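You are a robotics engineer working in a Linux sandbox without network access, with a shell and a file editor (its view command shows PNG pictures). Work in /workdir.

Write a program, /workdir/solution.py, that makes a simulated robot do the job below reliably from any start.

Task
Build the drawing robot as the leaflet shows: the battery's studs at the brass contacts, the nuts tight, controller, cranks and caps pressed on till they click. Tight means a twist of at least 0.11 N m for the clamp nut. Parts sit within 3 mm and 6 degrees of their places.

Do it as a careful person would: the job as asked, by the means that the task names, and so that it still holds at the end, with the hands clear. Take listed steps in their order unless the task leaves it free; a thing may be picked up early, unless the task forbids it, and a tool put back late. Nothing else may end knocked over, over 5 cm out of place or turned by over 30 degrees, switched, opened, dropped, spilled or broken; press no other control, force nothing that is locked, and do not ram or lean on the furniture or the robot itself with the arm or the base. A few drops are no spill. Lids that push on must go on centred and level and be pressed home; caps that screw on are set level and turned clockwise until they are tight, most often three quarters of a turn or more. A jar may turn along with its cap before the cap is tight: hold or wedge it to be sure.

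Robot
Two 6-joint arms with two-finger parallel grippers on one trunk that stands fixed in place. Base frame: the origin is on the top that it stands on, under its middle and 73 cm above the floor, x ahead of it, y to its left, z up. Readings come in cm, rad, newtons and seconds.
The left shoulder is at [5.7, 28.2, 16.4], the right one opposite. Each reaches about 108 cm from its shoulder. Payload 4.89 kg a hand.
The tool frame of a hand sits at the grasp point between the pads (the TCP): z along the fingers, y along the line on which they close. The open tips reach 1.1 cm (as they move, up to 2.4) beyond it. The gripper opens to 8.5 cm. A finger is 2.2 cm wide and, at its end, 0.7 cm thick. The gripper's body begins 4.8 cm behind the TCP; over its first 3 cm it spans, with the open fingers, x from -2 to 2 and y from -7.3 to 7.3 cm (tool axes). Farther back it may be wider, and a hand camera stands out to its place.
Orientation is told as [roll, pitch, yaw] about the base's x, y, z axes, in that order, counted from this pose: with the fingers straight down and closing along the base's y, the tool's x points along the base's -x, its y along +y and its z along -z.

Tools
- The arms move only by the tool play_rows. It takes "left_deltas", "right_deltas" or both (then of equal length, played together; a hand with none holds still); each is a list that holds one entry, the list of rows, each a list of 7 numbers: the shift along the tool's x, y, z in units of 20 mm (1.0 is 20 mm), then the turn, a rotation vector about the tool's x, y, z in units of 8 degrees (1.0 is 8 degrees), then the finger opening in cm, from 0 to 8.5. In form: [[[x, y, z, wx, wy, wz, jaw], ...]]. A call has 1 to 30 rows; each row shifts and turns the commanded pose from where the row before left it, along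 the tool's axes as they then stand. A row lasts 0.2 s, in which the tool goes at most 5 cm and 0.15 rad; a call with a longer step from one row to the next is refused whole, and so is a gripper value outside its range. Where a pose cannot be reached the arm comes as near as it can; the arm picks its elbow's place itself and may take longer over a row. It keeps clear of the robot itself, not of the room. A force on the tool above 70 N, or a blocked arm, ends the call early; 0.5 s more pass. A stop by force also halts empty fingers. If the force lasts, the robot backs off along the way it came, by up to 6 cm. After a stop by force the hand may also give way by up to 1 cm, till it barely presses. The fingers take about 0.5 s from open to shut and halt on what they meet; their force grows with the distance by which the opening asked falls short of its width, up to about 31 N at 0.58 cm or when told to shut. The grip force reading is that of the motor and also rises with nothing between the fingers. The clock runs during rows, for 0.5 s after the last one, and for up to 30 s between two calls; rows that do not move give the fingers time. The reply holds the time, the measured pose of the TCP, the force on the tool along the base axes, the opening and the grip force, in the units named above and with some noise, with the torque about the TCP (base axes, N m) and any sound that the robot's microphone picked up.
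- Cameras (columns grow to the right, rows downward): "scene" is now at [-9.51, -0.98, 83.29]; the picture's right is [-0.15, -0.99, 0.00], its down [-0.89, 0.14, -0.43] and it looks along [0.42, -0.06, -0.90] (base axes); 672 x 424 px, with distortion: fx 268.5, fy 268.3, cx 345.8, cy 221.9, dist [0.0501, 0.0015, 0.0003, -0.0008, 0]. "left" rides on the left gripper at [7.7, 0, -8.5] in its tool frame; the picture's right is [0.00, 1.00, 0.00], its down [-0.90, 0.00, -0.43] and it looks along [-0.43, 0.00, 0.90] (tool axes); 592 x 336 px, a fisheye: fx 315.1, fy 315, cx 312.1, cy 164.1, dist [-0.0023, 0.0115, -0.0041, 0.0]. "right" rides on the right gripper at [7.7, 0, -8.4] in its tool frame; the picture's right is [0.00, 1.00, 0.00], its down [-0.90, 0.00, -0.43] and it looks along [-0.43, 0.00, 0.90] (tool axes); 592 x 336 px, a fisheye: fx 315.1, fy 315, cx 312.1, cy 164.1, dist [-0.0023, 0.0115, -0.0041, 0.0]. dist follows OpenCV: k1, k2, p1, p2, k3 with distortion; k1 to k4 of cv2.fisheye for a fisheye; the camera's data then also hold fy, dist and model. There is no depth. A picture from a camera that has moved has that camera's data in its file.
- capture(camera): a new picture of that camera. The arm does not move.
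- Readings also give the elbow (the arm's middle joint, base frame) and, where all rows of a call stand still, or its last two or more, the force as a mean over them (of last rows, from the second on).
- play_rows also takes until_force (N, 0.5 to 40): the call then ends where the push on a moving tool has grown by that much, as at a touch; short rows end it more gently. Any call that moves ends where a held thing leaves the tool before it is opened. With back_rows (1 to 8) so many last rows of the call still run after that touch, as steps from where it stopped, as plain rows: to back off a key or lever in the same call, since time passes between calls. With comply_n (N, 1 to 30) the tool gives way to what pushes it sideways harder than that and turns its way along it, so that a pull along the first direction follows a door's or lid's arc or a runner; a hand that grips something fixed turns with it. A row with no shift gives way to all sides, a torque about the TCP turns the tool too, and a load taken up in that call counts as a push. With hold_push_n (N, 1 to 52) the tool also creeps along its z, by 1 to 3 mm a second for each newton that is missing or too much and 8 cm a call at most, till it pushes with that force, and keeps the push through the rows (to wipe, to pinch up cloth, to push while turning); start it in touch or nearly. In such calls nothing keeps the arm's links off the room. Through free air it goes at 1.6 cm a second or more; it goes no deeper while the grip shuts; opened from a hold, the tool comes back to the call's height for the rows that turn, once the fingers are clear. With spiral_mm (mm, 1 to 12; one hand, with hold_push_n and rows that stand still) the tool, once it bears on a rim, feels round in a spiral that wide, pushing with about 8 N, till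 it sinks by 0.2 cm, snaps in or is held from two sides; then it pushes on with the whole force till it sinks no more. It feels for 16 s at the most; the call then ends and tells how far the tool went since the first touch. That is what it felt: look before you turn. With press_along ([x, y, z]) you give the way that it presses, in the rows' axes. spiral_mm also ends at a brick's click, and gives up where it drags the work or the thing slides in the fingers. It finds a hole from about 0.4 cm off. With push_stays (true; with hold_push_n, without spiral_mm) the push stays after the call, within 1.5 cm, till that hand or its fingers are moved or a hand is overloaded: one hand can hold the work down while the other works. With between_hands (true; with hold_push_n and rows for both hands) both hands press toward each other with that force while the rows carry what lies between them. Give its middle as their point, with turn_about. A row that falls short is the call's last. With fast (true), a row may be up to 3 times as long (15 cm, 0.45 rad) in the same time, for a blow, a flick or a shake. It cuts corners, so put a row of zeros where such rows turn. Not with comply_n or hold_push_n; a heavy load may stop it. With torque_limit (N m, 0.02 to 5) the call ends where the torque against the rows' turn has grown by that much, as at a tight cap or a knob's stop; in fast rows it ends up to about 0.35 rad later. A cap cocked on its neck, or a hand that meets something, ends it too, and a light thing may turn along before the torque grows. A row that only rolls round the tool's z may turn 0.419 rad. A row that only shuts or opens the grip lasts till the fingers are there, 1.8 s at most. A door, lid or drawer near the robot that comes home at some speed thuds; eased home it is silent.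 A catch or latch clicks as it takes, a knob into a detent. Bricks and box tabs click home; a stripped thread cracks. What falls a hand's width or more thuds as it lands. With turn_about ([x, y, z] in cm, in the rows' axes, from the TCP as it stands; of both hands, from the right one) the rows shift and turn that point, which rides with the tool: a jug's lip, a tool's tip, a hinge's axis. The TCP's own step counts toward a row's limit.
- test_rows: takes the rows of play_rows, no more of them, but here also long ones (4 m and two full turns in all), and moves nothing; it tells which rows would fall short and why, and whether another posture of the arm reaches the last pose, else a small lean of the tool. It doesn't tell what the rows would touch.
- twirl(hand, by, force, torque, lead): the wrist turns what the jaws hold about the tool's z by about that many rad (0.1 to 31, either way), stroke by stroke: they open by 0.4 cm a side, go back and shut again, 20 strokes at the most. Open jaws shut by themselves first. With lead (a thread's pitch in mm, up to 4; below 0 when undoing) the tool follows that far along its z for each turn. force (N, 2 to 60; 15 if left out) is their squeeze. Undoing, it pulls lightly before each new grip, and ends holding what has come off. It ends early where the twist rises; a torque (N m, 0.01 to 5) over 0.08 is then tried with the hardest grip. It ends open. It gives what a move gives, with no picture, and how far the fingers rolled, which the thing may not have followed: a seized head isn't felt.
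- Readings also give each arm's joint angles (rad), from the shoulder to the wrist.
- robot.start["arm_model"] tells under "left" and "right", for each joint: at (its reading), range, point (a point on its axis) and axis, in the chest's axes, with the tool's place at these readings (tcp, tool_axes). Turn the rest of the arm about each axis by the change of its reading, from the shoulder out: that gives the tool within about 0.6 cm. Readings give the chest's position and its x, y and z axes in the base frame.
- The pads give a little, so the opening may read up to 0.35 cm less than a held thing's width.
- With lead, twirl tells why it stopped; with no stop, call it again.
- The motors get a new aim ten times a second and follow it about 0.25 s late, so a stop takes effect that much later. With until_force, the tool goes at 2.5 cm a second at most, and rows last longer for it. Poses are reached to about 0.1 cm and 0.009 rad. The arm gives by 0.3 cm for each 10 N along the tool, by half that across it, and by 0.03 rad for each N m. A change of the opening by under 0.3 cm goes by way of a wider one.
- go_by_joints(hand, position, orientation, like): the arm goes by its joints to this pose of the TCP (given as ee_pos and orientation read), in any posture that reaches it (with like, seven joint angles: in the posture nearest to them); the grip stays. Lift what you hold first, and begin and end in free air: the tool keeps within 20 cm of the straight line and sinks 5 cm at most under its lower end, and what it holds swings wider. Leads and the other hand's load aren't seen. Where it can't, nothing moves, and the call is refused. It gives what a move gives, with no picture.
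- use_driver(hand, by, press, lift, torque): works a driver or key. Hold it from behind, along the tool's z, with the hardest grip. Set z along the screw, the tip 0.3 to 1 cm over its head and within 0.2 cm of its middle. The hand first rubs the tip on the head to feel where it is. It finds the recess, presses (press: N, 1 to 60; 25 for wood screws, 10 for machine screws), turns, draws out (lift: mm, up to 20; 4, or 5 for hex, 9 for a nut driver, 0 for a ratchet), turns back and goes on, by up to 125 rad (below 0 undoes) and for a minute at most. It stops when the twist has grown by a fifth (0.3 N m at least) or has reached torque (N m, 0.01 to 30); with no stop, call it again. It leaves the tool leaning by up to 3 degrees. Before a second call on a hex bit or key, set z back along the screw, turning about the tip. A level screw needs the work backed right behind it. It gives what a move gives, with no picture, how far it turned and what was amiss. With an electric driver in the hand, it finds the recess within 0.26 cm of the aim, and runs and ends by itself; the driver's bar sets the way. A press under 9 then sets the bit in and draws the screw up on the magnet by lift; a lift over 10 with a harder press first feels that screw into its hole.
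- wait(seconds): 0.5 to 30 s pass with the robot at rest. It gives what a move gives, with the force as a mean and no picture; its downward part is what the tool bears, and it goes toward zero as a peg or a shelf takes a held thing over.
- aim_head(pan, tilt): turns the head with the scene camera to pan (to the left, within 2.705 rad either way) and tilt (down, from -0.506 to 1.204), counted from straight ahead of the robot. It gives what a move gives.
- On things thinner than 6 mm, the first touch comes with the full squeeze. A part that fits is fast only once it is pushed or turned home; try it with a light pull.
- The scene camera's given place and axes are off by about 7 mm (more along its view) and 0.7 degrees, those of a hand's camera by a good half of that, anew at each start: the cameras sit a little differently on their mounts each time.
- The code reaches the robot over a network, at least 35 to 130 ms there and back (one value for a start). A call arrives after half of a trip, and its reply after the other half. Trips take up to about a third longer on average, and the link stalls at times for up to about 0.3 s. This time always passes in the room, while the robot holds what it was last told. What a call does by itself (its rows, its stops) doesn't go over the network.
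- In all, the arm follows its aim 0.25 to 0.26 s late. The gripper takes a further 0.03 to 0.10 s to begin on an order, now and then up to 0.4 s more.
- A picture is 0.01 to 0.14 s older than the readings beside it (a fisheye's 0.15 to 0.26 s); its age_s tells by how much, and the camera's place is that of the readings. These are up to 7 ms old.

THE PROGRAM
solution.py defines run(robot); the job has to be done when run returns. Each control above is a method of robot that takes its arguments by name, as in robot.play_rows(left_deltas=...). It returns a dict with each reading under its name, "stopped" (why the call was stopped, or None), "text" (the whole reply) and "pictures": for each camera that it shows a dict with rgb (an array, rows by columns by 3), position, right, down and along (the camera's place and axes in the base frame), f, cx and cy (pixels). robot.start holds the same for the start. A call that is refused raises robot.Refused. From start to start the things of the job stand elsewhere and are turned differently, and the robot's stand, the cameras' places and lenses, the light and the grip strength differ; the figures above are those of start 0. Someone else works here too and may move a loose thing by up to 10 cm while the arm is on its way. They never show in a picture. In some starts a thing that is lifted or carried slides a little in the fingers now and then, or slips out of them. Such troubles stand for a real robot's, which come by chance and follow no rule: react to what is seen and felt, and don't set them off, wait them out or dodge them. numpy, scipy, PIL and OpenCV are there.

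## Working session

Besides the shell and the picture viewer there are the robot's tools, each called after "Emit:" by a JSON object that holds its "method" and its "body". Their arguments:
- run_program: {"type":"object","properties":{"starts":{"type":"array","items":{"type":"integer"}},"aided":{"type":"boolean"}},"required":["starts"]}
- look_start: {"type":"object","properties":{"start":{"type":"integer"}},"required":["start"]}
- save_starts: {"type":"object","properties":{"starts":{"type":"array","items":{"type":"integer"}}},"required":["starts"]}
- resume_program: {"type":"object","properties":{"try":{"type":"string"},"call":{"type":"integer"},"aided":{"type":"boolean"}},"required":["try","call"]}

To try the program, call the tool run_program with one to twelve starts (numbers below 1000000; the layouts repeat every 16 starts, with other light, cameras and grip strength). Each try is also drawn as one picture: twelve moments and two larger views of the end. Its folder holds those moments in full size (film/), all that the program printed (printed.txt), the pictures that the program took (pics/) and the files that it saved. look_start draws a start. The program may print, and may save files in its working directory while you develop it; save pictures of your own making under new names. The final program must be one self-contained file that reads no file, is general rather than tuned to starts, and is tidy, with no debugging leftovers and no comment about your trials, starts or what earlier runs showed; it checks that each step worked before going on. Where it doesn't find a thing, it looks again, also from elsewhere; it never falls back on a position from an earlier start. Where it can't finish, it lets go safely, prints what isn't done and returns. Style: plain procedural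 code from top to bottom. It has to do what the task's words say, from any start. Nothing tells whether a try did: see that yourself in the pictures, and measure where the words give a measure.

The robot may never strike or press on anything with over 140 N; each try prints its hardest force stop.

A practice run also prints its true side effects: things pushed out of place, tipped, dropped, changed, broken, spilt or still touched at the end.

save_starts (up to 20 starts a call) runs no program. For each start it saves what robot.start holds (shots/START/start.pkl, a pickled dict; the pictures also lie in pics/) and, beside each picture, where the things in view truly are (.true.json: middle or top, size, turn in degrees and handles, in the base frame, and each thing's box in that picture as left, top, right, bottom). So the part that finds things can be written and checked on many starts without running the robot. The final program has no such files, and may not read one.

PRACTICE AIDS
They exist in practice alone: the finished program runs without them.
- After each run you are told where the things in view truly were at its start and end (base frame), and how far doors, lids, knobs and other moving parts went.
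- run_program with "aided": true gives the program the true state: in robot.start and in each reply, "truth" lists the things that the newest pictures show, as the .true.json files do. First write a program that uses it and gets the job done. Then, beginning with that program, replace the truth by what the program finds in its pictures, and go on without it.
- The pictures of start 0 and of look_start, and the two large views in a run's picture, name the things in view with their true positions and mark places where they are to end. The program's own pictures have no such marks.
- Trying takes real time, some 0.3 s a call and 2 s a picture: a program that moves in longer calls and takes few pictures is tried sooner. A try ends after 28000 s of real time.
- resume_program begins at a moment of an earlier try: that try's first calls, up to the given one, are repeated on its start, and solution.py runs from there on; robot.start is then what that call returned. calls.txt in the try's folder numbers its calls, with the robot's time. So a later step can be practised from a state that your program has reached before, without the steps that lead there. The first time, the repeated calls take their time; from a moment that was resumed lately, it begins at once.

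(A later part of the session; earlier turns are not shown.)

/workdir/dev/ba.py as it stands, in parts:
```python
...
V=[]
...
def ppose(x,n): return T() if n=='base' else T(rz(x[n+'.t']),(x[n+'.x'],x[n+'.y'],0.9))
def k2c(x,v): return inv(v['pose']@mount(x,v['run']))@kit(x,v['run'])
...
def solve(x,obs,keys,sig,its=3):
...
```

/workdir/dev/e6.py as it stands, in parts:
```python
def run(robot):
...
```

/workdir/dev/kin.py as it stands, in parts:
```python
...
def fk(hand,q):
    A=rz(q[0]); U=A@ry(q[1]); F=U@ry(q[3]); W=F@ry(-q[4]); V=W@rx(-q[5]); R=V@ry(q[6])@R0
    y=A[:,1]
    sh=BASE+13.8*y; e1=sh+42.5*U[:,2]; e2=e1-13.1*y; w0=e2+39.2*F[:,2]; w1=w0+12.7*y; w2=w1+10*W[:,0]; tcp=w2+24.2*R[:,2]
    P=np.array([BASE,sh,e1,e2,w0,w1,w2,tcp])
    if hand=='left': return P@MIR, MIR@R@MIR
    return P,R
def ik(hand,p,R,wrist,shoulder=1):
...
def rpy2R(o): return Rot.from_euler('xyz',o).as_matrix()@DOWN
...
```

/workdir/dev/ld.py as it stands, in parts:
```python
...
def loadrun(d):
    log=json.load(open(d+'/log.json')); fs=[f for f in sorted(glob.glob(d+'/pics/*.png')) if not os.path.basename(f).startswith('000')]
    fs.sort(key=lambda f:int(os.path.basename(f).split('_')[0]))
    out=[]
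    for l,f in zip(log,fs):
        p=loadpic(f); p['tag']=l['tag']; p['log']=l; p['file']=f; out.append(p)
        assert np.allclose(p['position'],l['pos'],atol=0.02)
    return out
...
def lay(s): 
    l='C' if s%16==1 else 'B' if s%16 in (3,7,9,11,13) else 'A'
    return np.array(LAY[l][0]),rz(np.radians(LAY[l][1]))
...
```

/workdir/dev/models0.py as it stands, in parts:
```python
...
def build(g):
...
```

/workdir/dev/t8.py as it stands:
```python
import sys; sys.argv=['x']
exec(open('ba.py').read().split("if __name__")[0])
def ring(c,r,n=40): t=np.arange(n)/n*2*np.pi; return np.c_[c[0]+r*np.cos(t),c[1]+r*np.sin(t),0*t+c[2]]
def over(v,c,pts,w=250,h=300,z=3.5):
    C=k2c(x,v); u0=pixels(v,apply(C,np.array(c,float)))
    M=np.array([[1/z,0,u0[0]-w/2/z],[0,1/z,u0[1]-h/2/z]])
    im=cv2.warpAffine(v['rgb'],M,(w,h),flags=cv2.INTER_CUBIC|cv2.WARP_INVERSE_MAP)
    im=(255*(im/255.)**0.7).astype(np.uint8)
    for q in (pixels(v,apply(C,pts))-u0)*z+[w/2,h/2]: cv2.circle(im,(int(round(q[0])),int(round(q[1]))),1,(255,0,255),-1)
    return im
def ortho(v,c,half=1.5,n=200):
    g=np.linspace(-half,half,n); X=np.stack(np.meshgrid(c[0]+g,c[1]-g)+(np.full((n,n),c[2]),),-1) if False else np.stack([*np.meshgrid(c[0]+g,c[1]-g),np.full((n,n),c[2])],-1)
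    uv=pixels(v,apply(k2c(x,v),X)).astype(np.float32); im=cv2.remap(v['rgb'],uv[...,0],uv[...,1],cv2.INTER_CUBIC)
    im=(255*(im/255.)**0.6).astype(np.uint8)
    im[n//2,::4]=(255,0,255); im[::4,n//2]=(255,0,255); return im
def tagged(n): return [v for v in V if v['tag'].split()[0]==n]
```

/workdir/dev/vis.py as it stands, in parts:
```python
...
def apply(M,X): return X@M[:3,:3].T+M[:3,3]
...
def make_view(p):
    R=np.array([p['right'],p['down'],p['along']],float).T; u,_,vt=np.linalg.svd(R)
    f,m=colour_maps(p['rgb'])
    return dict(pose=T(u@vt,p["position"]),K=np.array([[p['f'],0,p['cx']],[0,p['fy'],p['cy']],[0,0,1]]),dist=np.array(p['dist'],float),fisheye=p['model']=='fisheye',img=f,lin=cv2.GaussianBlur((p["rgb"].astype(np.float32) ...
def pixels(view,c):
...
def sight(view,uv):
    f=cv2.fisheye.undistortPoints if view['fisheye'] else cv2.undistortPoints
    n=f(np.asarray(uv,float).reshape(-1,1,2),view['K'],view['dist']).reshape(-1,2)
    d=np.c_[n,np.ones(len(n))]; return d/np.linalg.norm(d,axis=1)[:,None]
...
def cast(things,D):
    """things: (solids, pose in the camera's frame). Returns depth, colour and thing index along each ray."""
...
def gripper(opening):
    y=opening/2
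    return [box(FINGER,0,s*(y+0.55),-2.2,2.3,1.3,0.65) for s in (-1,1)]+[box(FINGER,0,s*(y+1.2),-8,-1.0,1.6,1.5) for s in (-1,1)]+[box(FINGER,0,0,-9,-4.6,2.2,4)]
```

```bash
cd /workdir/dev; python3 - <<'E'
from kin import *
import json,glob
np.set_printoptions(precision=3,suppress=True,linewidth=220)
d=sorted(glob.glob('/workdir/runs/*/out.json'))[-3:]
for f in d:
    h='right' if 'start0' in f else 'left'
    o=json.load(open(f)); P=np.array([e['p'] for e in o]); Q=np.array([e['q'] for e in o])
    print(f)
    for k in (0,1,3,4,5,6):
        per=np.linspace(0.0012,0.004,5000); a=np.exp(2j*np.pi*Q[:,k][None]/per[:,None]).mean(1); i=np.abs(a).argmax(); b=np.exp(2j*np.pi*Q[:,k]/np.radians(.1)).mean(); print(k,np.degrees(per[i]).round(4),abs(a[i]).round(2),abs(b).round(2),(np.angle(b)/2/np.pi).round(2))
    for QQ in (Q,np.radians(np.round(np.degrees(Q),1))):
        E=np.array([fk(h,q)[0][-1] for q in QQ])-P; print(E.mean(0),E.std(0))
    E=np.array([ik(h,e['cmd'],np.array(e['R']),1) for e in o])-Q; print(np.degrees(E).mean(0),np.degrees(E).std(0))
    E=np.array([ik(h,e['p'],rpy2R(e['o']),1) for e in o])-Q; print(np.degrees(E).mean(0),np.degrees(E).std(0))
o=json.load(open(d[0]))
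last=None
for i,e in enumerate(o[:140]):
    q=np.round(np.degrees(e['q']),1); qc=np.degrees(ik('left',e['cmd'],np.array(e['R']),1))
    if last is None: q0=q
    if last is None or (q!=last).any(): print(i,e['tag'],np.round((qc-q0)*10,1)[[0,1,3,4,5,6]],np.round((q-q0)*10).astype(int)[[0,1,3,4,5,6]])
    last=q
E
```

```text
/workdir/runs/009_start1/out.json
0 0.1011 0.85 0.84 -0.02
1 0.134 0.6 0.6 -0.02
3 0.1006 0.55 0.53 -0.09
4 0.1339 0.73 0.72 0.03
5 0.1003 1.0 1.0 0.12
6 0.1259 0.79 0.69 -0.06
[ 0.005  0.006 -0.005] [0.034 0.026 0.036]
[-0.005  0.005 -0.011] [0.03  0.024 0.032]
[-0.027 -0.08   0.     0.079  0.063  0.06   0.064] [0.085 0.098 0.    0.192 0.275 0.104 0.089]
[ 0.019 -0.016  0.     0.028  0.061  0.024 -0.002] [0.032 0.03  0.    0.04  0.052 0.02  0.035]
/workdir/runs/010_start0/out.json
0 0.134 0.58 0.57 -0.07
1 0.1 0.56 0.55 -0.02
3 0.1341 0.56 0.56 -0.02
4 0.1332 0.55 0.53 -0.02
5 0.1146 0.76 0.58 0.1
6 0.1342 0.59 0.58 -0.04
[ 0.012 -0.006  0.007] [0.036 0.026 0.038]
[ 0.004 -0.     0.004] [0.031 0.022 0.033]
[ 0.299  0.109  0.    -0.12  -0.046 -0.041  0.21 ] [0.155 0.188 0.    0.143 0.125 0.113 0.242]
[ 0.01   0.007  0.     0.    -0.006 -0.008 -0.006] [0.04  0.041 0.    0.044 0.058 0.047 0.052]
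/workdir/runs/010_start1/out.json
0 0.1341 0.52 0.52 0.01
1 0.1341 0.55 0.55 0.01
3 0.1 0.57 0.57 -0.01
4 0.1339 0.57 0.57 -0.02
5 0.1146 0.88 0.75 0.02
6 0.1342 0.62 0.62 -0.0
[-0.001 -0.001  0.008] [0.04  0.031 0.04 ]
[-0.002 -0.002  0.009] [0.034 0.028 0.037]
[-0.033 -0.05   0.     0.167  0.029  0.039 -0.021] [0.109 0.124 0.    0.163 0.166 0.111 0.179]
[-0.008  0.002  0.     0.013  0.02  -0.013 -0.02 ] [0.043 0.039 0.    0.042 0.063 0.047 0.056]
0 zero [0.8 1.2 0.8 3.  0.  2.4] [0 0 0 0 0 0]
6 x [0.6 1.4 0.5 2.9 0.  2.1] [ 1  1 -1 -1  0  1]
7 x [0.5 1.5 0.4 2.9 0.  2. ] [ 0  2 -2 -1  0  0]
8 x [0.4 1.6 0.3 2.9 0.  1.9] [ 0  2 -2 -1  0  1]
11 x [ 0.1  1.9 -0.2  2.8  0.   1.6] [ 1  3 -4 -1  0  1]
12 x [-0.   2.  -0.3  2.8  0.   1.5] [ 1  3 -3 -1  0  1]
15 x [-0.4  2.4 -0.7  2.7  0.   1.2] [ 0  3 -3 -1  0  0]
16 x [-0.5  2.5 -0.8  2.6  0.   1.1] [ 0  3 -3 -1  0  1]
23 x [-1.2  3.2 -1.8  2.4  0.   0.3] [ 0  4 -3  0  0  0]
26 x [-1.5  3.5 -2.2  2.3  0.   0. ] [ 0  5 -5 -1  0  0]
27 x [-1.6  3.6 -2.4  2.3  0.  -0.1] [-1  6 -6 -1  0  0]
31 x [-2.1  4.  -2.9  2.1  0.  -0.5] [-1  5 -7 -2  0  0]
33 x [-2.3  4.3 -3.2  2.1  0.  -0.7] [-1  6 -8 -2  0 -1]
34 x [-2.4  4.4 -3.3  2.   0.  -0.8] [-1  6 -7 -2  0 -1]
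36 -x [-2.2  4.2 -3.   2.1  0.  -0.6] [-1  6 -6 -1  0  0]
37 -x [-2.1  4.  -2.9  2.1  0.  -0.5] [-1  6 -6 -1  0 -1]
38 -x [-2.   3.9 -2.8  2.2  0.  -0.4] [ 0  5 -5 -1  0  0]
45 -x [-1.2  3.2 -1.8  2.4  0.   0.3] [ 1  4 -4 -1  0  1]
46 -x [-1.1  3.1 -1.7  2.4  0.   0.4] [ 0  4 -4 -1  0  1]
50 -x [-0.7  2.7 -1.1  2.6  0.   0.9] [ 0  3 -3  0  0  0]
53 -x [-0.4  2.4 -0.7  2.7  0.   1.2] [ 0  2 -2  0  0  1]
54 -x [-0.2  2.3 -0.6  2.7  0.   1.3] [ 0  2 -2  0  0  0]
57 z [-0.2  2.6 -0.2  3.4  0.   1.3] [ 0  3 -1  1  0  0]
58 z [-0.2  2.7 -0.1  3.6  0.   1.3] [ 1  4 -3  1  0  1]
59 z [-0.2  2.8 -0.   3.8  0.   1.3] [ 1  4 -2  1  0  1]
60 z [-0.2  3.   0.1  4.   0.   1.3] [ 1  4 -3  1  0  1]
61 z [-0.2  3.1  0.2  4.3  0.   1.3] [ 1  4 -2  1  0  1]
62 z [-0.2  3.2  0.3  4.5  0.   1.3] [ 1  5 -2  3  0  1]
63 z [-0.2  3.3  0.4  4.7  0.   1.3] [0 4 0 3 0 0]
66 z [-0.2  3.7  0.7  5.4  0.   1.3] [ 1  5 -2  3  0  1]
68 z [-0.2  3.9  0.9  5.9  0.   1.3] [ 1  6 -1  4  0  1]
72 z [-0.2  4.4  1.4  6.8  0.   1.3] [0 6 1 6 0 0]
79 z [-0.2  5.2  2.1  8.3  0.   1.3] [1 7 0 6 0 1]
80 wz [-0.2  5.2  2.1  8.3  0.   2. ] [1 8 0 7 0 1]
81 wz [-0.2  5.2  2.1  8.3  0.   2.7] [1 7 1 8 0 1]
83 wz [-0.2  5.2  2.1  8.3  0.   4. ] [1 8 1 8 0 6]
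88 wz [-0.2  5.2  2.1  8.3  0.   7.5] [-1  7  1  8  0  5]
89 wz [-0.2  5.2  2.1  8.3  0.   8.2] [0 7 1 8 0 5]
90 wz [-0.2  5.2  2.1  8.3  0.   8.9] [ 0  7  1  7  0 10]
97 wz [-0.2  5.2  2.1  8.3  0.  13.7] [ 0  7  1  7  0 16]
98 wz [-0.2  5.2  2.1  8.3  0.  14.4] [ 0  7  1  7  0 15]
106 wx [ 1.4  6.8 -1.   3.7  3.6 16.7] [ 2  9 -3  3  4 17]
112 wx [ 2.8  8.3 -3.6 -0.3  6.7 18.1] [ 2  8 -3  1  4 17]
113 wx [ 3.1  8.5 -4.1 -1.   7.2 18.4] [ 4 10 -6 -3  8 19]
116 wx [ 3.8  9.2 -5.4 -3.   8.7 19.1] [ 4 11 -6 -2  8 19]
120 ud [  4.5   6.  -10.3 -12.5  10.3  19.8] [ 4  6 -8 -9  8 19]
121 ud [ 4.5  9.9 -6.7 -5.  10.3 19.8] [ 4 10 -5 -3  8 19]
122 ud [  4.5   6.  -10.3 -12.5  10.3  19.8] [ 3  7 -9 -9  8 18]
123 ud [ 4.5  9.9 -6.7 -5.  10.3 19.8] [ 3 11 -6 -2  8 19]
124 ud [  4.5   6.  -10.3 -12.5  10.3  19.8] [ 3  6 -9 -9  8 19]
125 ud [ 4.5  9.9 -6.7 -5.  10.3 19.8] [ 4 10 -5 -2  8 19]
126 ud [  4.5   6.  -10.3 -12.5  10.3  19.8] [ 4  5 -7 -8  8 20]
127 ud [ 4.5  9.9 -6.7 -5.  10.3 19.8] [ 4 10 -4 -1  8 20]
128 ud [  4.5   6.  -10.3 -12.5  10.3  19.8] [ 4  5 -8 -9  8 19]
129 ud [ 4.5  9.9 -6.7 -5.  10.3 19.8] [ 4 10 -4 -2  8 19]
130 Z [ 4.5 11.5 -5.3 -2.  10.3 19.8] [ 4 11 -3  2  8 19]
131 Z [ 4.5 13.1 -3.9  1.  10.3 19.8] [ 4 13 -1  5  8 19]
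132 Z [ 4.5 14.7 -2.5  4.  10.3 19.8] [ 4 15  0  8  8 19]
133 Z [ 4.5 16.3 -1.1  7.  10.3 19.8] [ 4 16  1 11  8 19]
134 Z [ 4.5 17.9  0.2 10.  10.3 19.8] [ 4 17  2 13  8 19]
135 Z [ 4.5 19.6  1.6 13.  10.3 19.8] [ 5 20  3 16  8 20]
136 Z [ 4.5 21.2  2.9 16.  10.3 19.8] [ 4 23  3 19  8 19]
137 Z [ 4.5 22.9  4.2 19.  10.3 19.8] [ 5 24  5 22  8 20]
138 Z [ 4.5 24.6  5.5 22.  10.3 19.8] [ 4 25  8 26  8 19]
139 Z [ 4.5 26.3  6.8 25.  10.3 19.8] [ 3 26 10 30  8 18]
```

```bash
cd /workdir/dev; cat > t11.py <<'E'
exec(open('t8.py').read())
M=build(x); N='NONE MAT WOOD BLACK BLUE ORANGE RED YELLOW PURPLE GREEN WHITE METAL FINGER'.split()
acc={}
uu,vv=np.meshgrid(np.arange(0,592,3),np.arange(0,336,3)); uv=np.c_[uu.ravel(),vv.ravel()]
for v in V[::2]:
    C=k2c(x,v); th=[(M[n],C@ppose(x,n)) for n in names]+[(M['mat'],C),(gripper(8.5),inv(v['pose'])@v['tool'])]
    d,col,who=cast(th,sight(v,uv)); col=col.reshape(uu.shape); px=v['img'][vv,uu]
    mat=np.median(px[col==MAT],0)
    for c in range(1,13):
        m=cv2.erode((col==c).astype(np.uint8),np.ones((3,3)))>0
        if m.any(): acc.setdefault((c,v['run']),[]).append(np.c_[px[m],np.full(m.sum(),mat.max())])
for (c,r),a in sorted(acc.items()):
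    a=np.vstack(a).astype(np.float32); hsv=cv2.cvtColor(a[None,:,:3].copy(),cv2.COLOR_RGB2HSV)[0]; h=hsv[:,0]; h=np.where(h>330,h-360,h)
    q=lambda z:np.percentile(z,[3,20,50,80,97])
    print('%7s'%N[c],r,q(h).round().astype(int),(q(hsv[:,1])*100).round().astype(int),(q(hsv[:,2])*100).round().astype(int),(q(hsv[:,2]/a[:,3])*100).round().astype(int))
import pickle
for s in sorted(int(os.path.basename(d)) for d in glob.glob('../shots/*')):
    st=pickle.load(open(f'../shots/{s}/start.pkl','rb')); O,K=lay(s); out=[]
    for cam in ('scene','left' if s%16==1 else 'right'):
        v=make_view(st['pictures'][cam]); g=np.array([(a,b,0.9) for a in np.arange(-36,37,1.) for b in np.arange(-14,15,1.) if max(abs(a),abs(b))>11])
        c=apply(inv(v['pose'])@T(K,O),g); p=pixels(v,c); H,W=v['img'].shape[:2]; ok=(c[:,2]>0)&(p>0).all(1)&(p[:,0]<W-1)&(p[:,1]<H-1); p=p[ok].astype(int)
        px=v['img'][p[:,1],p[:,0]]; px=px[(px[:,1]>px[:,0]*1.05)&(px[:,1]>px[:,2])] if len(px) else px
        out.append((cv2.cvtColor(np.median(px,0)[None,None],cv2.COLOR_RGB2HSV)[0,0]*[1,100,100]).round().astype(int).tolist() if len(px)>50 else None)
    print(s,out,end='; ')
E
python3 t11.py
```

```text
    MAT 0 [ 92  99 103 106 109] [21 23 24 25 27] [25 33 42 51 59] [ 60  82 100 115 139]
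    MAT 1 [129 140 143 145 147] [21 23 24 25 27] [29 40 53 66 75] [ 57  76  99 120 138]
    MAT 2 [137 144 146 148 151] [22 24 25 27 28] [29 43 58 68 78] [ 53  76 101 114 132]
   WOOD 0 [33 35 36 37 40] [36 40 43 45 48] [ 49  66  78  90 100] [114 153 183 217 247]
   WOOD 1 [40 43 46 59 62] [10 16 27 31 37] [ 40  75  92 100 100] [ 76 115 146 179 198]
   WOOD 2 [ 42  47  59  60 226] [ 0  2 12 24 31] [ 55  98 100 100 100] [ 87 152 171 194 201]
  BLACK 0 [ 22  30  34 115 283] [ 8 15 34 54 62] [ 7 10 16 35 63] [ 16  25  37  82 146]
  BLACK 1 [ 31  36  40  49 197] [ 6 18 28 39 47] [ 4 10 13 23 34] [ 9 18 24 41 61]
  BLACK 2 [102 169 204 222 263] [ 3  8 10 32 66] [ 6 13 20 36 71] [ 11  23  39  66 122]
   BLUE 0 [216 219 222 226 235] [34 53 65 74 81] [18 27 37 59 79] [ 46  66  89 141 182]
   BLUE 1 [220 221 223 224 229] [48 57 63 69 77] [38 43 50 55 79] [ 55  80  94 105 144]
   BLUE 2 [215 218 220 221 223] [57 71 77 80 89] [ 27  42  69  91 100] [ 44  73 114 151 176]
 ORANGE 0 [21 26 28 30 31] [ 73  87  95  98 100] [27 42 58 80 97] [ 68 104 141 190 247]
 ORANGE 1 [27 31 33 38 45] [47 64 82 92 99] [ 34  49  78  96 100] [ 64  90 141 182 213]
 ORANGE 2 [28 28 29 31 37] [72 80 83 86 89] [55 61 67 75 86] [ 83 102 112 126 136]
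    RED 0 [ 5  6  6  7 10] [80 82 87 91 93] [30 38 49 70 93] [ 77  95 115 181 211]
    RED 1 [ 3  4  5  7 14] [54 70 76 84 90] [ 22  31  56  89 100] [ 43  63 119 167 196]
    RED 2 [ 1  3  4  6 10] [50 56 73 80 86] [ 21  33  85 100 100] [ 33  52 127 154 185]
 YELLOW 0 [45 46 47 48 49] [78 80 93 98 99] [40 47 62 90 96] [105 121 162 231 247]
 YELLOW 1 [46 52 54 59 62] [40 51 76 91 99] [ 29  43  81  96 100] [ 60  81 158 183 206]
 PURPLE 1 [260 266 271 282 289] [33 41 48 53 57] [30 36 44 48 53] [ 56  64  83  98 110]
  GREEN 0 [113 118 125 126 127] [28 44 66 69 70] [33 38 42 80 90] [ 68  74  83 152 178]
  GREEN 2 [128 131 132 133 151] [ 4 54 68 72 78] [ 22  40  54  74 100] [ 37  74 106 134 162]
  WHITE 0 [ 36  38  40  44 106] [ 0 10 13 18 24] [ 37  53  90 100 100] [ 89 129 212 229 262]
  WHITE 1 [ 35  74 146 186 278] [ 0  1  4  7 11] [ 42  58  89 100 100] [ 76 105 163 182 206]
  WHITE 2 [ 54  99 120 136 290] [ 0  0  6  8 10] [ 53  67  79 100 100] [ 88 110 128 154 171]
  METAL 0 [27 34 36 41 99] [ 6  9 46 81 92] [16 35 46 59 82] [ 39  85 111 142 189]
  METAL 1 [ 31  42 145 202 208] [ 3  8 12 30 87] [20 30 43 62 83] [ 37  57  80 115 166]
  METAL 2 [ 38  42 102 203 230] [ 4  8 13 67 79] [23 36 57 78 99] [ 44  59  97 142 169]
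 FINGER 0 [ 21  31  35  53 133] [16 23 32 43 74] [ 7 14 27 57 94] [ 16  32  64 133 230]
 FINGER 1 [ 11  36  46  79 197] [ 3 11 21 31 75] [ 7 15 22 60 98] [ 14  27  41 112 189]
 FINGER 2 [ 17  38  56 137 208] [ 2  7 17 26 59] [  7  14  22  64 100] [ 12  24  38 110 175]
0 [[123, 18, 55], [146, 24, 62]]; 1 [[130, 21, 52], [107, 23, 55]]; 2 [[125, 20, 56], [138, 24, 53]]; 3 [[147, 26, 52], [146, 25, 66]]; 4 [[128, 22, 58], [105, 24, 46]]; 5 [[141, 23, 45], [139, 22, 51]]; 6 [[133, 22, 52], [129, 22, 58]]; 7 [[120, 20, 45], [137, 23, 47]]; 8 [[158, 27, 57], [149, 24, 57]]; 9 [[142, 22, 57], [149, 19, 56]]; 10 [[106, 21, 58], [126, 20, 60]]; 11 [[155, 26, 54], [160, 26, 81]]; 12 [[122, 18, 39], [108, 19, 82]]; 13 [[110, 23, 47], [119, 19, 64]]; 14 [[120, 18, 51], [139, 24, 62]]; 15 [[127, 20, 55], [97, 23, 54]]; 16 [[113, 18, 66], [121, 18, 67]]; 17 [[153, 27, 60], [155, 29, 48]]; 18 [[158, 27, 57], [160, 27, 62]]; 19 [[139, 25, 53], [120, 20, 61]]; 33 [[116, 20, 40], [115, 20, 54]]; 49 [[140, 23, 55], [148, 26, 54]]; 100 [[135, 23, 53], [131, 22, 64]]; 101 [[136, 23, 59], [130, 21, 63]]; 257 [[121, 22, 61], [125, 23, 54]]; 1001 [[125, 21, 57], [107, 22, 60]]; 5003 [[128, 21, 49], [137, 21, 74]]; 77777 [[120, 22, 51], [145, 27, 54]]; 
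```

```bash
mkdir -p /workdir/src; cd /workdir/src; cat > p1_head.py <<'E'
"""Builds the drawing robot from its kit with one arm, guided by the hand camera and by touch.

Lengths are in cm and poses are 4x4 matrices in the robot's base frame. A step that cannot be
finished raises RuntimeError, which run() turns into a safe stop and a report.
"""
from types import SimpleNamespace

import cv2
import numpy as np
from numpy.linalg import inv, norm
from scipy.spatial.transform import Rotation

S = SimpleNamespace()  # the robot, its latest readings and what is known about the kit


# ---------------------------------------------------------------- geometry

UP = np.array([0.0, 0.0, 1.0])
DOWN = np.diag([-1.0, 1.0, -1.0])


def rx(a):
    return np.array([[1, 0, 0], [0, np.cos(a), -np.sin(a)], [0, np.sin(a), np.cos(a)]])


def ry(a):
    return np.array([[np.cos(a), 0, np.sin(a)], [0, 1, 0], [-np.sin(a), 0, np.cos(a)]])


def rz(a):
    return np.array([[np.cos(a), -np.sin(a), 0], [np.sin(a), np.cos(a), 0], [0, 0, 1]])


def wrap(a):
    return (a + np.pi) % (2 * np.pi) - np.pi


def pose(R=np.eye(3), p=(0, 0, 0)):
    M = np.eye(4)
    M[:3, :3], M[:3, 3] = R, p
    return M


def flat(x, y, z, yaw=0.0):
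    return pose(rz(yaw), (x, y, z))


def small_move(v):
    return pose(Rotation.from_rotvec(v[3:]).as_matrix(), v[:3])


def shifted(M, d):
    return pose(M[:3, :3], M[:3, 3] + d)


def apply(M, X):
    return np.asarray(X, float) @ M[:3, :3].T + M[:3, 3]


def rotvec(R):
    return Rotation.from_matrix(R).as_rotvec()


def yaw_of(M):
    return np.arctan2(M[1, 0], M[0, 0])


def gap(A, B):
    return norm(A[:2, 3] - B[:2, 3])


# ---------------------------------------------------------------- the kit's shapes

# OTHER is any colour not named here. Borders with METAL or FINGER are too unsteady to measure by.
OTHER, MAT, WOOD, BLACK, BLUE, ORANGE, RED, YELLOW, PURPLE, GREEN, WHITE, METAL, FINGER = range(13)
HUES = {  # hue, its tolerance, least and most saturation
    MAT: (140, 30, 0.12, 0.45), WOOD: (44, 22, 0.12, 0.52), BLUE: (220, 22, 0.42, 2), ORANGE: (30, 15, 0.56, 2),
    RED: (1, 14, 0.45, 2), YELLOW: (58, 13, 0.42, 2), PURPLE: (272, 26, 0.28, 2), GREEN: (132, 22, 0.47, 2),
}
MAT_RGB = np.array([0.425, 0.55, 0.467])
MAT_HALF = np.array([38.0, 15.0])
MAT_TOP = 0.9
PLATE_TOP = 1.78
CRANK = 5.5
LINK = 11.5


def box(colour, x, y, z0, z1, a, b, hole=(0, 0)):
    return [colour, 0, x, y, z0, z1, a, b, *hole]


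def rod(colour, x, y, z0, z1, r, hole=0):
    return [colour, 1, x, y, z0, z1, r, r, hole, hole]


def servo_shape(c):
    return [box(c, 0, 0, 0.6, 3.56, 0.96, 1.97), box(BLACK, 0, 0, 0, 0.6, 0.96, 1.97),
            box(c, 0, 0, 2.76, 2.93, 0.94, 2.64), rod(c, 0, -1, 3.56, 3.95, 0.85),
            box(METAL, 0, 0, 0.7, 2.3, 0.97, 1.4), rod(METAL, 0, -1, 3.95, 4.8, 0.33)]


def crank_shape(c, pin):
    return [box(c, 0, 0, 0, 1, 0.85, 0.85), box(c, CRANK / 2, 0, 0.05, 0.94, CRANK / 2, 0.675),
            rod(c, CRANK, 0, 0.05, 0.94, 0.88), rod(METAL, CRANK, 0, 0.94, pin, 0.26)]


def link_shape(c):
    return [rod(c, 0, 0, 0, 0.99, 0.9, 0.32), rod(c, LINK, 0, 0, 0.99, 1.35, 0.85),
            box(c, 5.5, 0, 0.06, 0.88, 4.9, 0.585)]


def finger_reach(opening):
    return 2.42 - 5.7 * (1 - np.sqrt(1 - ((opening / 2 - 0.6) / 5.7) ** 2))


def gripper_shape(opening):
    y, tip = opening / 2, finger_reach(opening)
    return ([box(FINGER, 0, s * (y + 0.45), tip - 4.2, tip + 0.1, 1.25, 0.55) for s in (-1, 1)]
            + [box(FINGER, 0, s * (y + 1.1), -8, tip - 2.6, 1.4, 1.15) for s in (-1, 1)]
            + [box(FINGER, 0, s * (y / 2 + 3), -8, tip - 4.6, 2, 2.4) for s in (-1, 1)]
            + [box(FINGER, 0, 0, -8, -4.6, 2.2, 4)])


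# Each thing is a list of solids; the first one has its main colour. The base's origin is on top of its plate.
SHAPES = {
    'base': [box(WOOD, 0, 0, MAT_TOP - PLATE_TOP, 0, 9.44, 9.44), box(BLACK, 0, -5.59, 0, 0.42, 3.03, 3.03, (2.75, 2.75)),
             box(BLACK, 6.6, -5.19, 0, 0.72, 1.64, 2.78, (1.355, 2.505)), box(BLACK, -6.6, -5.19, 0, 0.58, 0.5, 1.3),
             box(BLUE, -3, 6.01, 0, 1.2, 1.345, 2.345, (1.06, 2.06)), box(ORANGE, 3, 6.01, 0, 1.2, 1.345, 2.345, (1.06, 2.06)),
             box(METAL, 6.6, -2.65, 0, 1.45, 1.1, 0.15)]
            + [rod(METAL, x, 7.25, z0, z1, r) for x in (-6.1, 6.1) for z0, z1, r in ((0, 3.55, 0.66), (3.55, 5.32, 0.26))]
            + [box(METAL, x, y, -0.88, -0.05, 1.4, 1.4) for x in (-9, 9) for y in (-9, 9)],
    'mat': [box(MAT, 0, 0, -MAT_TOP, 0, *MAT_HALF)],
    'tile': [box(WHITE, 0, 0, 0, 1.18, 2.65, 2.65)],
    'battery': [box(GREEN, 0, -0.17, 0, 1.6, 1.25, 2.2), box(METAL, 0, 2.23, 0.45, 1.25, 1.0, 0.2)],
    'controller': [box(PURPLE, 0, 0, 1.1, 1.17, 1.3, 2.3), box(BLACK, 0, 0, 0, 1.1, 1.3, 2.3),
                   box(METAL, 0, 0.4, 1.17, 1.4, 0.6, 0.6), box(METAL, 0, -1.8, 1.17, 1.7, 0.55, 0.45)],
    'orange servo': servo_shape(ORANGE), 'blue servo': servo_shape(BLUE),
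    'bar': [box(BLACK, 0, 0, 0, 0.99, 7.1, 0.885)],
    'first nut': [rod(RED, 0, 0, 0, 1.37, 1.13)], 'second nut': [rod(RED, 0, 0, 0, 1.37, 1.13)],
    'orange crank': crank_shape(ORANGE, 3.9), 'blue crank': crank_shape(BLUE, 2.9),
    'spacer': [rod(YELLOW, 0, 0, 0, 1, 0.9, 0.32)],
    'carriage': [rod(WHITE, 0, 0, 0, 0.42, 1.69, 0.53), rod(WHITE, 0, 0, 0.42, 3.8, 1.25, 0.53),
                 rod(WHITE, 0, 0, 3.8, 5.85, 0.8, 0.53)],
    'blue link': link_shape(BLUE), 'orange link': link_shape(ORANGE),
    'pen': [rod(PURPLE, 0, 0, 1, 8.6, 0.5), rod(OTHER, 0, 0, 8.6, 9.4, 0.5), rod(METAL, 0, 0, 0, 1, 0.4)],
    'pen stand': [rod(OTHER, 0, 0, 0, 3, 1.3, 0.55)],
    'orange cap': [rod(ORANGE, 0, 0, 0, 1.11, 0.795)], 'blue cap': [rod(BLUE, 0, 0, 0, 1.11, 0.795)],
}

# grip: the point between the finger tips; across: the turns of the tool that close it on flat sides (none for a
# round part); alike: the turns that leave the part looking the same; marked: its last solid tells its ends apart.
PARTS = {name: SimpleNamespace(grip=np.array(grip, float), width=width, across=np.radians(across), alike=alike, marked=marked)
         for name, grip, width, across, alike, marked in (
             ('tile', (0, 0, 0.55), 5.4, (0, 90, 180, 270), 4, False),
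             ('battery', (0, -0.17, 0.8), 2.6, (90, 270), 1, True),
             ('controller', (0, 0, 0.2), 2.6, (90, 270), 1, True),
             ('orange servo', (0, -0.3, 1.9), 2.0, (90, 270), 1, True),
             ('blue servo', (0, -0.3, 1.9), 2.0, (90, 270), 1, True),
             ('bar', (0, 0, 0.15), 1.8, (0, 180), 2, False),
             ('first nut', (0, 0, 0.35), 2.3, (), 0, False),
             ('second nut', (0, 0, 0.35), 2.3, (), 0, False),
             ('orange crank', (2.15, 0, 0.15), 1.4, (0, 180), 1, True),
             ('blue crank', (2.15, 0, 0.15), 1.4, (0, 180), 1, True),
             ('spacer', (0, 0, 0.2), 1.8, (), 0, False),
             ('carriage', (0, 0, 1.8), 2.5, (), 0, False),
             ('blue link', (6.2, 0, 0.12), 1.2, (0, 180), 1, False),
             ('orange link', (6.2, 0, 0.12), 1.2, (0, 180), 1, False),
             ('pen', (0, 0, 6.4), 1.0, (), 0, False),
             ('orange cap', (0, 0, 0.25), 1.6, (), 0, False),
             ('blue cap', (0, 0, 0.25), 1.6, (), 0, False))}


def corners(solids):
    return np.array([(x + i * a, y + j * b, z) for _, _, x, y, z0, z1, a, b, _, _ in solids
                     for i in (-1, 1) for j in (-1, 1) for z in (z0, z1)])


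E
cat > p2_vision.py <<'E'
# ---------------------------------------------------------------- pictures

def ramp(x):
    return np.clip(0.5 + x, 0, 1)


def colour_maps(rgb):
    """How well each pixel matches each colour, after balancing the picture on the green mat."""
    img = cv2.GaussianBlur(rgb, (0, 0), 0.7)
    h, s, v = cv2.split(cv2.cvtColor(img, cv2.COLOR_RGB2HSV))
    on_mat = (h > 82) & (h < 175) & (s > 0.13) & (s < 0.34) & (v > 0.22)
    gain = MAT_RGB / np.median(img[on_mat], axis=0) if on_mat.mean() > 0.005 else np.ones(3)
    h, s, v = cv2.split(cv2.cvtColor(np.minimum(img * gain / gain.min(), 1).astype(np.float32), cv2.COLOR_RGB2HSV))
    v = v * gain.min()
    maps = np.zeros((FINGER + 1,) + h.shape, np.float32)
    lit = ramp((v - 0.11) / 0.06)
    for c, (hue, spread, least, most) in HUES.items():
        maps[c] = ramp((spread - np.abs((h - hue + 180) % 360 - 180)) / 8) * ramp((s - least) / 0.08) * ramp((most - s) / 0.08) * lit
    maps[BLACK] = ramp((0.36 - v) / 0.16) * np.maximum(1 - lit, ramp((0.45 - s) / 0.2)) * (1 - maps[MAT] * ramp((v - 0.18) / 0.1))
    maps[WHITE] = ramp((0.12 - s) / 0.06) * ramp((v - 0.42) / 0.12)
    return (maps * 255).astype(np.uint8)


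def make_view(picture, tool=None, opening=0.0):
    u, _, vt = np.linalg.svd(np.array([picture['right'], picture['down'], picture['along']], float).T)
    rgb = picture['rgb'].astype(np.float32) / 255
    K = np.array([[picture['f'], 0, picture['cx']], [0, picture['fy'], picture['cy']], [0, 0, 1]])
    return SimpleNamespace(told=pose(u @ vt, picture['position']), K=K, dist=np.array(picture['dist'], float),
                           fisheye=picture['model'] == 'fisheye', maps=colour_maps(rgb),
                           light=cv2.GaussianBlur(rgb ** 2.2, (0, 0), 0.7), tool=tool, opening=opening)


def camera(view):
    return view.told if view.tool is None else view.told @ S.mount


def pixels(view, c):
    """Points in the camera's frame to pixels."""
    d, r = view.dist, np.maximum(np.hypot(c[..., 0], c[..., 1]), 1e-9)
    if view.fisheye:
        t = np.arctan2(r, c[..., 2])
        s = t * np.polyval([*d[::-1], 1], t * t) / r
        x, y = c[..., 0] * s, c[..., 1] * s
    else:
        z = np.maximum(c[..., 2], 1e-3)
        x, y, r2 = c[..., 0] / z, c[..., 1] / z, (r / z) ** 2
        k = np.polyval([d[4], d[1], d[0], 1], r2)
        x, y = x * k + 2 * d[2] * x * y + d[3] * (r2 + 2 * x * x), y * k + d[2] * (r2 + 2 * y * y) + 2 * d[3] * x * y
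    return np.stack([view.K[0, 0] * x + view.K[0, 2], view.K[1, 1] * y + view.K[1, 2]], -1)


def sight(view, uv):
    """Pixels of a hand camera to directions in its frame."""
    n = cv2.fisheye.undistortPoints(np.asarray(uv, float).reshape(-1, 1, 2), view.K, view.dist).reshape(-1, 2)
    d = np.c_[n, np.ones(len(n))]
    return d / norm(d, axis=1, keepdims=True)


def slab(o, d, low, high):
    a, b = (low - o) / d, (high - o) / d
    return np.minimum(a, b), np.maximum(a, b)


def span(o, d, is_round, a, b):
    if is_round:
        square = d[0] ** 2 + d[1] ** 2
        mid = -(o[0] * d[0] + o[1] * d[1]) / square
        rest = mid ** 2 - (o[0] ** 2 + o[1] ** 2 - a * a) / square
        half = np.where(rest > 0, np.sqrt(np.abs(rest)), -1e3)
        return mid - half, mid + half
    (x0, x1), (y0, y1) = slab(o[0], d[0], -a, a), slab(o[1], d[1], -b, b)
    return np.maximum(x0, y0), np.minimum(x1, y1)


def cast(things, rays):
    """Depth, colour and index of the first thing on each ray; things are (solids, pose seen from the eye)."""
    depth, colour, index = np.full(len(rays), 1e3), np.zeros(len(rays), int), np.full(len(rays), -1)
    for i, (solids, M) in enumerate(things):
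        eye, d = -M[:3, :3].T @ M[:3, 3], (rays @ M[:3, :3]).T + 1e-9
        for c, is_round, x, y, z0, z1, a, b, hole_a, hole_b in solids:
            o = eye - [x, y, 0]
            (t0, t1), (u0, u1) = span(o, d, is_round, a, b), slab(o[2], d[2], z0, z1)
            t0, t1 = np.maximum(t0, u0), np.minimum(t1, u1)
            if hole_a:
                h0, h1 = span(o, d, is_round, hole_a, hole_b)
                t0 = np.where((h0 < t0) & (t0 < h1), h1, t0)
            hit = (t0 < t1) & (t0 > 0) & (t0 < depth)
            depth[hit], colour[hit], index[hit] = t0[hit], c, i
    return depth, colour, index


def surroundings(view, but):
    """The fingers and all known things but one, seen from the camera."""
    from_base = inv(camera(view))
    things = [(SHAPES[name], from_base @ M) for name, M in S.world.items() if name != but]
    return things + [(gripper_shape(view.opening), from_base @ view.tool)]


# ---------------------------------------------------------------- measuring a thing by its outline

def edge_points(solids, eye, step):
    """Points on the solids' edges and silhouettes, each with the edge's direction."""
    lines = []
    for c, is_round, x, y, z0, z1, *halves in solids:
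        for a, b in (halves[:2], halves[2:]):
            if c == METAL or not a:
                continue
            if is_round:
                t = np.linspace(0, 2 * np.pi, int(2 * np.pi * a / step) + 1)
                rim = a * np.c_[np.cos(t), np.sin(t)]
                e = eye[:2] - [x, y]
                t = np.arctan2(e[1], e[0]) + np.array([-1, 1]) * np.arccos(min(1, a / norm(e)))
                uprights = a * np.c_[np.cos(t), np.sin(t)]
            else:
                uprights = np.array([(a, b), (-a, b), (-a, -b), (a, -b)])
                rim = np.vstack([np.linspace(p, q, int(norm(q - p) / step) + 2) for p, q in zip(uprights, np.roll(uprights, -1, 0))])
            lines += [np.c_[rim + [x, y], np.full(len(rim), z)] for z in (z0, z1)]
            lines += [np.linspace([*(p + [x, y]), z0], [*(p + [x, y]), z1], int((z1 - z0) / step) + 2) for p in uprights]
    points, steps = np.vstack([(v[1:] + v[:-1]) / 2 for v in lines]), np.vstack([np.diff(v, axis=0) for v in lines])
    keep = norm(steps, axis=1) > 1e-6
    return points[keep], steps[keep] / norm(steps[keep], axis=1, keepdims=True)


def outline(view, name, M):
    """The visible colour borders of a thing: points on it, their normals in the picture and the colours on either side."""
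    M = inv(camera(view)) @ M
    X, along = edge_points(SHAPES[name], inv(M)[:3, 3], 0.25 if name == 'base' else 0.12)
    c = apply(M, X)
    uv = pixels(view, c)
    t = pixels(view, apply(M, X + 0.02 * along)) - uv
    n = np.c_[-t[:, 1], t[:, 0]] / (norm(t, axis=1, keepdims=True) + 1e-12)
    ok = (c[:, 2] > 1) & (uv > 4).all(1) & (uv < np.array(view.maps.shape[:0:-1]) - 5).all(1)
    X, c, uv, n = X[ok], c[ok], uv[ok], n[ok]
    if not len(X):
        return X, n, np.zeros((2, 0), int)
    rays = np.vstack([c / norm(c, axis=1, keepdims=True), sight(view, uv - 0.9 * n), sight(view, uv + 0.9 * n)])
    depth, colour, index = (a.reshape(3, -1) for a in cast([(SHAPES[name], M)] + surroundings(view, name), rays))
    ok = (depth[0] > norm(c, axis=1) - 0.06) & (colour[1] != colour[2]) & (colour[1:] < METAL).all(0) & (index[1:] == 0).any(0)
    return X[ok], n[ok], colour[1:, ok]


def nearest_borders(view, uv, n, sides, reach):
    """For each outline pixel the best matching colour change along its normal, and how good a match it is."""
    s = np.arange(-reach - 3, reach + 3.01, 0.5)
    grid = (uv[:, None] + s[None, :, None] * n[:, None]).astype(np.float32)
    light = cv2.remap(view.light, grid[..., 0], grid[..., 1], cv2.INTER_CUBIC, borderMode=cv2.BORDER_REPLICATE)
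    change = norm(light[:, 2:] - light[:, :-2], axis=2)[:, 4:-4] / (2.2 * (light.mean((1, 2))[:, None] + 0.01) ** 0.55)
    col, row = np.clip(np.rint(grid).astype(int), 0, np.array(view.maps.shape[:0:-1]) - 1).transpose(2, 0, 1)
    side = (view.maps[sides[0, :, None], row, col].astype(np.float32) - view.maps[sides[1, :, None], row, col]) / 255
    flip = sum(side[:, j:len(s) - 10 + j] - side[:, 10 - j:len(s) - j] for j in range(4)) / 4
    match = np.clip(flip / np.where((sides == OTHER).any(0), 0.8, 1.1)[:, None], 0, 1) * np.minimum(change / 0.04, 1)
    s = s[5:-5]
    peak = (change[:, 1:-1] >= change[:, :-2]) & (change[:, 1:-1] > change[:, 2:])
    score = (match * change ** 0.3 * np.exp(-0.5 * (s / reach) ** 2))[:, 1:-1] * peak
    i, j = np.arange(len(uv)), score.argmax(1) + 1
    a, b, c = change[i, j - 1], change[i, j], change[i, j + 1]
    offset = s[j] + 0.25 * np.clip((a - c) / np.minimum(a - 2 * b + c, -1e-9), -1, 1)
    return uv + offset[:, None] * n, match[i, j] * (score.max(1) > 0)


def fit(views, name, guess, doubt, reaches=(9, 5, 3, 2), mount_doubt=(0,) * 6):
    """Moves a guessed pose until the thing's outline lies on the pictures' colour borders.

    doubt is how far the guess may be off along and about the thing's own axes; with mount_doubt the camera's
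    seat on the hand is fitted too. Returns the pose and the share of the outline that was found.
    """
    doubt, x, mount = np.r_[doubt, mount_doubt], np.zeros(12), S.mount
    free, share = np.flatnonzero(doubt), 0.0

    def misses(x):
        M, seat = guess @ small_move(x[:6]), mount @ small_move(x[6:])
        return np.concatenate([((pixels(v, apply(inv(v.told @ seat) @ M, X)) - uv) * n).sum(1) for v, X, n, uv, _ in seen])

    for reach in reaches:
        seen, M = [], guess @ small_move(x[:6])
        for view in views:
            X, n, sides = outline(view, name, M)
            if len(X) >= 12:
                seen.append((view, X, n, *nearest_borders(view, pixels(view, apply(inv(camera(view)) @ M, X)), n, sides, reach)))
        if not seen:
            return guess, 0.0
        weight, miss = np.concatenate([entry[-1] for entry in seen]), misses(x)
        J = np.array([(misses(x + 1e-4 * np.eye(12)[k]) - miss) / 1e-4 for k in free]).T
        step, left = np.zeros(len(free)), miss
        for width in reach * np.array([1, 0.7, 0.5, 0.4, 0.4]):
            w = 0.5 * weight / (1 + (left / width) ** 2) ** 2
            step = -np.linalg.solve(J.T @ (J * w[:, None]) + np.diag(doubt[free] ** -2.0), J.T @ (w * miss) + x[free] / doubt[free] ** 2)
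            left = miss + J @ step
        x[free] += step
        S.mount = mount @ small_move(x[6:])
        share = np.mean((weight > 0.25) & (np.abs(left) < 1.3))
    return guess @ small_move(x[:6]), share


# ---------------------------------------------------------------- finding a thing in a picture

def plane_grid(low, high, cell, z):
    x, y = np.meshgrid(np.arange(low[0], high[0], cell), np.arange(low[1], high[1], cell))
    return np.stack([x, y, np.full_like(x, z)], -1)


def from_above(view, points, colour):
    """A colour map laid out on a grid of points."""
    uv = pixels(view, apply(inv(camera(view)), points)).astype(np.float32)
    return cv2.remap(view.maps[colour], uv[..., 0], uv[..., 1], cv2.INTER_LINEAR).astype(np.float32) / 255


def match_colours(view, draw, centre, radius, yaws, cell, z):
    """Slides a drawing over the picture as seen from above and returns the best score and pose.

    draw(M) gives a grid of points and, for each colour, the weights that a thing at pose M would have on it.
    """
    best = (-1.0, None)
    for yaw in yaws:
        M = flat(*centre, z, yaw)
        grid, weights = draw(M)
        pad = int(radius / cell)
        wide = plane_grid(grid[0, 0] - pad * cell, grid[-1, -1] + (pad + 0.5) * cell, cell, z)
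        score = sum(cv2.matchTemplate(from_above(view, wide, c), w.astype(np.float32), cv2.TM_CCORR) for c, w in weights.items())
        row, col = np.unravel_index(score.argmax(), score.shape)
        if score[row, col] > best[0]:
            best = (score[row, col], shifted(M, [(col - pad) * cell, (row - pad) * cell, 0]))
    return best


def contrast(inside, outside):
    return inside / max(inside.sum(), 1) - outside / max(outside.sum(), 1)


def find_base(view, centre, radius, yaws, cell):
    """The base plate, known by the mat around it and by the coloured frames on it."""
    def draw(M):
        half = 44 if view.tool is None else 16
        grid = plane_grid(M[:2, 3] - half, M[:2, 3] + half, cell, PLATE_TOP)
        x, y, _ = apply(inv(M), grid).transpose(2, 0, 1)
        plate, beyond = np.maximum(abs(x), abs(y)) < 9.5, np.maximum(abs(x) - MAT_HALF[0], abs(y) - MAT_HALF[1])
        mat = (beyond < 0) & ~plate
        weights = {MAT: 0.3 * contrast(mat, plate) + 0.3 * contrast(mat, (beyond > 0) & (beyond < 3))}
        for c, middle in ((BLUE, -3), (ORANGE, 3)):
            frame = (abs(x - middle) < 1.6) & (abs(y - 6) < 2.6)
            weights[c] = 0.4 * contrast(frame, plate & ~frame)
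        return grid, weights
    return match_colours(view, draw, centre, radius, yaws, cell, PLATE_TOP)


def marked_end(view, name, M):
    """Of a pose and its half turn, the one whose marking shows in the picture."""
    solids, colour = SHAPES[name], SHAPES[name][0][0]
    _, _, x, y, z0, z1, a, b, _, _ = solids[-1]
    mark = np.stack(np.meshgrid(x + np.linspace(-a, a, 7) * 0.7, y + np.linspace(-b, b, 7) * 0.7, np.linspace(z0 + z1, 2 * z1, 5) / 2), -1)
    body = corners([s for s in solids if s[0] != METAL])
    middle = pose(p=(body.min(0) + body.max(0)) / 2 * [1, 1, 0])

    def strangeness(M):
        points = apply(M, mark).reshape(1, -1, 3)
        uv = pixels(view, apply(inv(camera(view)), points)).astype(np.float32)
        shade = np.sqrt(np.abs(cv2.remap(view.light, uv[..., 0], uv[..., 1], cv2.INTER_LINEAR)[0]))
        usual = np.maximum(from_above(view, points, colour), from_above(view, points, MAT))
        return 1 - usual.mean() + 3 * (shade / (shade.sum(1, keepdims=True) + 0.01)).std(0).sum()

    return max((M, M @ middle @ flat(0, 0, 0, np.pi) @ inv(middle)), key=strangeness)


def find_part(view, name, z=MAT_TOP):
    """Every place in the picture where a part of this colour and shape stands upright, best first."""
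    solids, part, eye, cell = SHAPES[name], PARTS[name], camera(view)[:3, 3], 0.2
    colour, body = solids[0][0], corners(solids)
    middle = (body.min(0) + body.max(0)) / 2
    centred = pose(p=-middle * [1, 1, 0])

    def draw(M):
        ends = apply(M @ centred, body)
        ends = eye + (ends - eye) * ((eye[2] - z) / np.maximum(eye[2] - ends[:, 2:], 0.3 * (eye[2] - z)))
        grid = plane_grid(ends.min(0) - 0.7, ends.max(0) + 0.7, cell, z)
        things = [(solids, shifted(M @ centred, -eye))] + [(SHAPES['pen stand'], shifted(M, -eye))] * (name == 'pen')
        _, shown, index = (a.reshape(grid.shape[:2]) for a in cast(things, grid.reshape(-1, 3) - eye))
        rim = cv2.dilate((index >= 0).astype(np.uint8), np.ones((5, 5))) > (index >= 0)
        return grid, {colour: contrast(shown == colour, rim)}

    area = apply(S.world['mat'], plane_grid((-MAT_HALF[0] - 10, -MAT_HALF[1] - 10), (MAT_HALF[0] + 10, MAT_HALF[1] + 3), cell, z - MAT_TOP))
    blobs = from_above(view, area, colour) > 0.5
    fixed = [(SHAPES[other], shifted(M, -eye)) for other, M in S.world.items() if other == 'base' or other in S.done]
    blobs[blobs] = cast(fixed + [(gripper_shape(view.opening), shifted(view.tool, -eye))], area[blobs] - eye)[2] < 0
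    count, labels, stats, _ = cv2.connectedComponentsWithStats(cv2.morphologyEx(blobs.astype(np.uint8), cv2.MORPH_OPEN, np.ones((2, 2))))
    found = []
    for k in range(1, count):
        spot = area[labels == k]
        centre = eye + (spot.mean(0) - eye) * (1 - middle[2] / (eye[2] - z))
        expected = (draw(flat(*centre[:2], z))[1][colour] > 0).sum() if norm(centre[:2] - eye[:2]) < 1.3 * (eye[2] - z) else 0
        if not 0.5 * expected < stats[k, cv2.CC_STAT_AREA] < 2.5 * expected:
            continue
        yaws = np.arange(0, 2 * np.pi / part.alike - 0.01, np.radians(7.5)) if part.alike else [yaw_of(S.world['mat'])]
        score, M = match_colours(view, draw, centre[:2], 3, yaws, cell, z)
        if score > 0.45:
            M, share = measure(view, name, M @ centred)
            found.append((score + share, share, M))
    return [(score, M) for score, share, M in sorted(found, key=lambda f: -f[0]) if share > 0.45]


def measure(view, name, guess):
    """The exact pose of a part that stands upright near a guessed one."""
    part = PARTS[name]
    doubt = (1, 1, 0, 0, 0, 0.2 * (part.alike > 0))
    M, share = fit([view], name, guess, doubt)
    if part.marked:
        M, share = fit([view], name, marked_end(view, name, M), doubt, (5, 3, 2))
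    return M, share


E
cat > /workdir/dev/t12.py <<'E'
import sys,pickle,glob,os,time
sys.path.insert(0,'/workdir/dev')
from ld import lay,loadrun,sheet
exec(open('/workdir/src/p1_head.py').read()+open('/workdir/src/p2_vision.py').read())
np.set_printoptions(precision=2,suppress=True,linewidth=200)
for s in sorted(int(os.path.basename(d)) for d in glob.glob('/workdir/shots/*')):
    st=pickle.load(open(f'/workdir/shots/{s}/start.pkl','rb')); O,K=lay(s); t=time.time()
    v=make_view(st['pictures']['scene'])
    sc,M=find_base(v,(45,0),50,np.radians(np.arange(0,360,6)),1.0)
    sc2,M2=find_base(v,M[:2,3],4,yaw_of(M)+np.pi+np.radians([-6,0,6]),1.0)
    print(s,'%.2f %.2f'%(sc,sc2),M[:2,3]-O[:2],np.degrees(wrap(yaw_of(M)-yaw_of(K))).round(),'%.1fs'%(time.time()-t),end=' | ')
E
cd /workdir/dev; python3 t12.py
```

```text
0 0.40 0.35 [ 1.14 -0.24] 3.0 0.6s | 1 0.47 0.37 [1.89 0.49] 3.0 0.5s | 2 0.40 0.33 [0.14 1.76] 3.0 0.5s | 3 0.38 0.35 [2.07 0.69] 3.0 0.5s | 4 0.41 0.08 [ 7.14 47.76] -99.0 0.5s | 5 0.37 0.34 [ 1.14 -0.24] 3.0 0.5s | 6 0.46 0.35 [2.14 0.76] 3.0 0.5s | 7 0.42 0.33 [-0.93  1.69] -3.0 0.5s | 8 0.35 0.35 [ 0.14 -0.24] 3.0 0.5s | 9 0.47 0.33 [ 2.07 -1.31] -3.0 0.5s | 10 0.45 0.32 [ 2.14 -0.24] -9.0 0.4s | 11 0.36 0.27 [-0.93  1.69] -21.0 0.5s | 12 0.40 0.32 [2.14 0.76] -9.0 0.5s | 13 0.42 0.32 [ 2.07 -1.31] 3.0 0.6s | 14 0.43 0.33 [2.14 0.76] -3.0 0.5s | 15 0.36 0.34 [ 1.14 -1.24] -3.0 0.6s | 16 0.39 0.32 [ 1.14 -0.24] -9.0 0.6s | 17 0.51 0.38 [-0.11 -0.51] 3.0 0.6s | 18 0.38 0.34 [ 2.14 -0.24] -3.0 0.6s | 19 0.43 0.33 [0.07 0.69] -3.0 0.6s | 33 0.47 0.37 [-0.11  0.49] -3.0 0.6s | 49 0.41 0.37 [0.89 0.49] 3.0 0.6s | 100 0.46 0.33 [1.14 0.76] 3.0 0.7s | 101 0.46 0.34 [-1.86  0.76] -3.0 0.6s | 257 0.48 0.36 [0.89 0.49] -3.0 0.6s | 1001 0.48 0.34 [ 0.07 -0.31] -3.0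 0.6s | 5003 0.46 0.32 [0.07 0.69] -3.0 0.6s | 77777 0.47 0.36 [0.89 1.49] 3.0 0.7s | 
```

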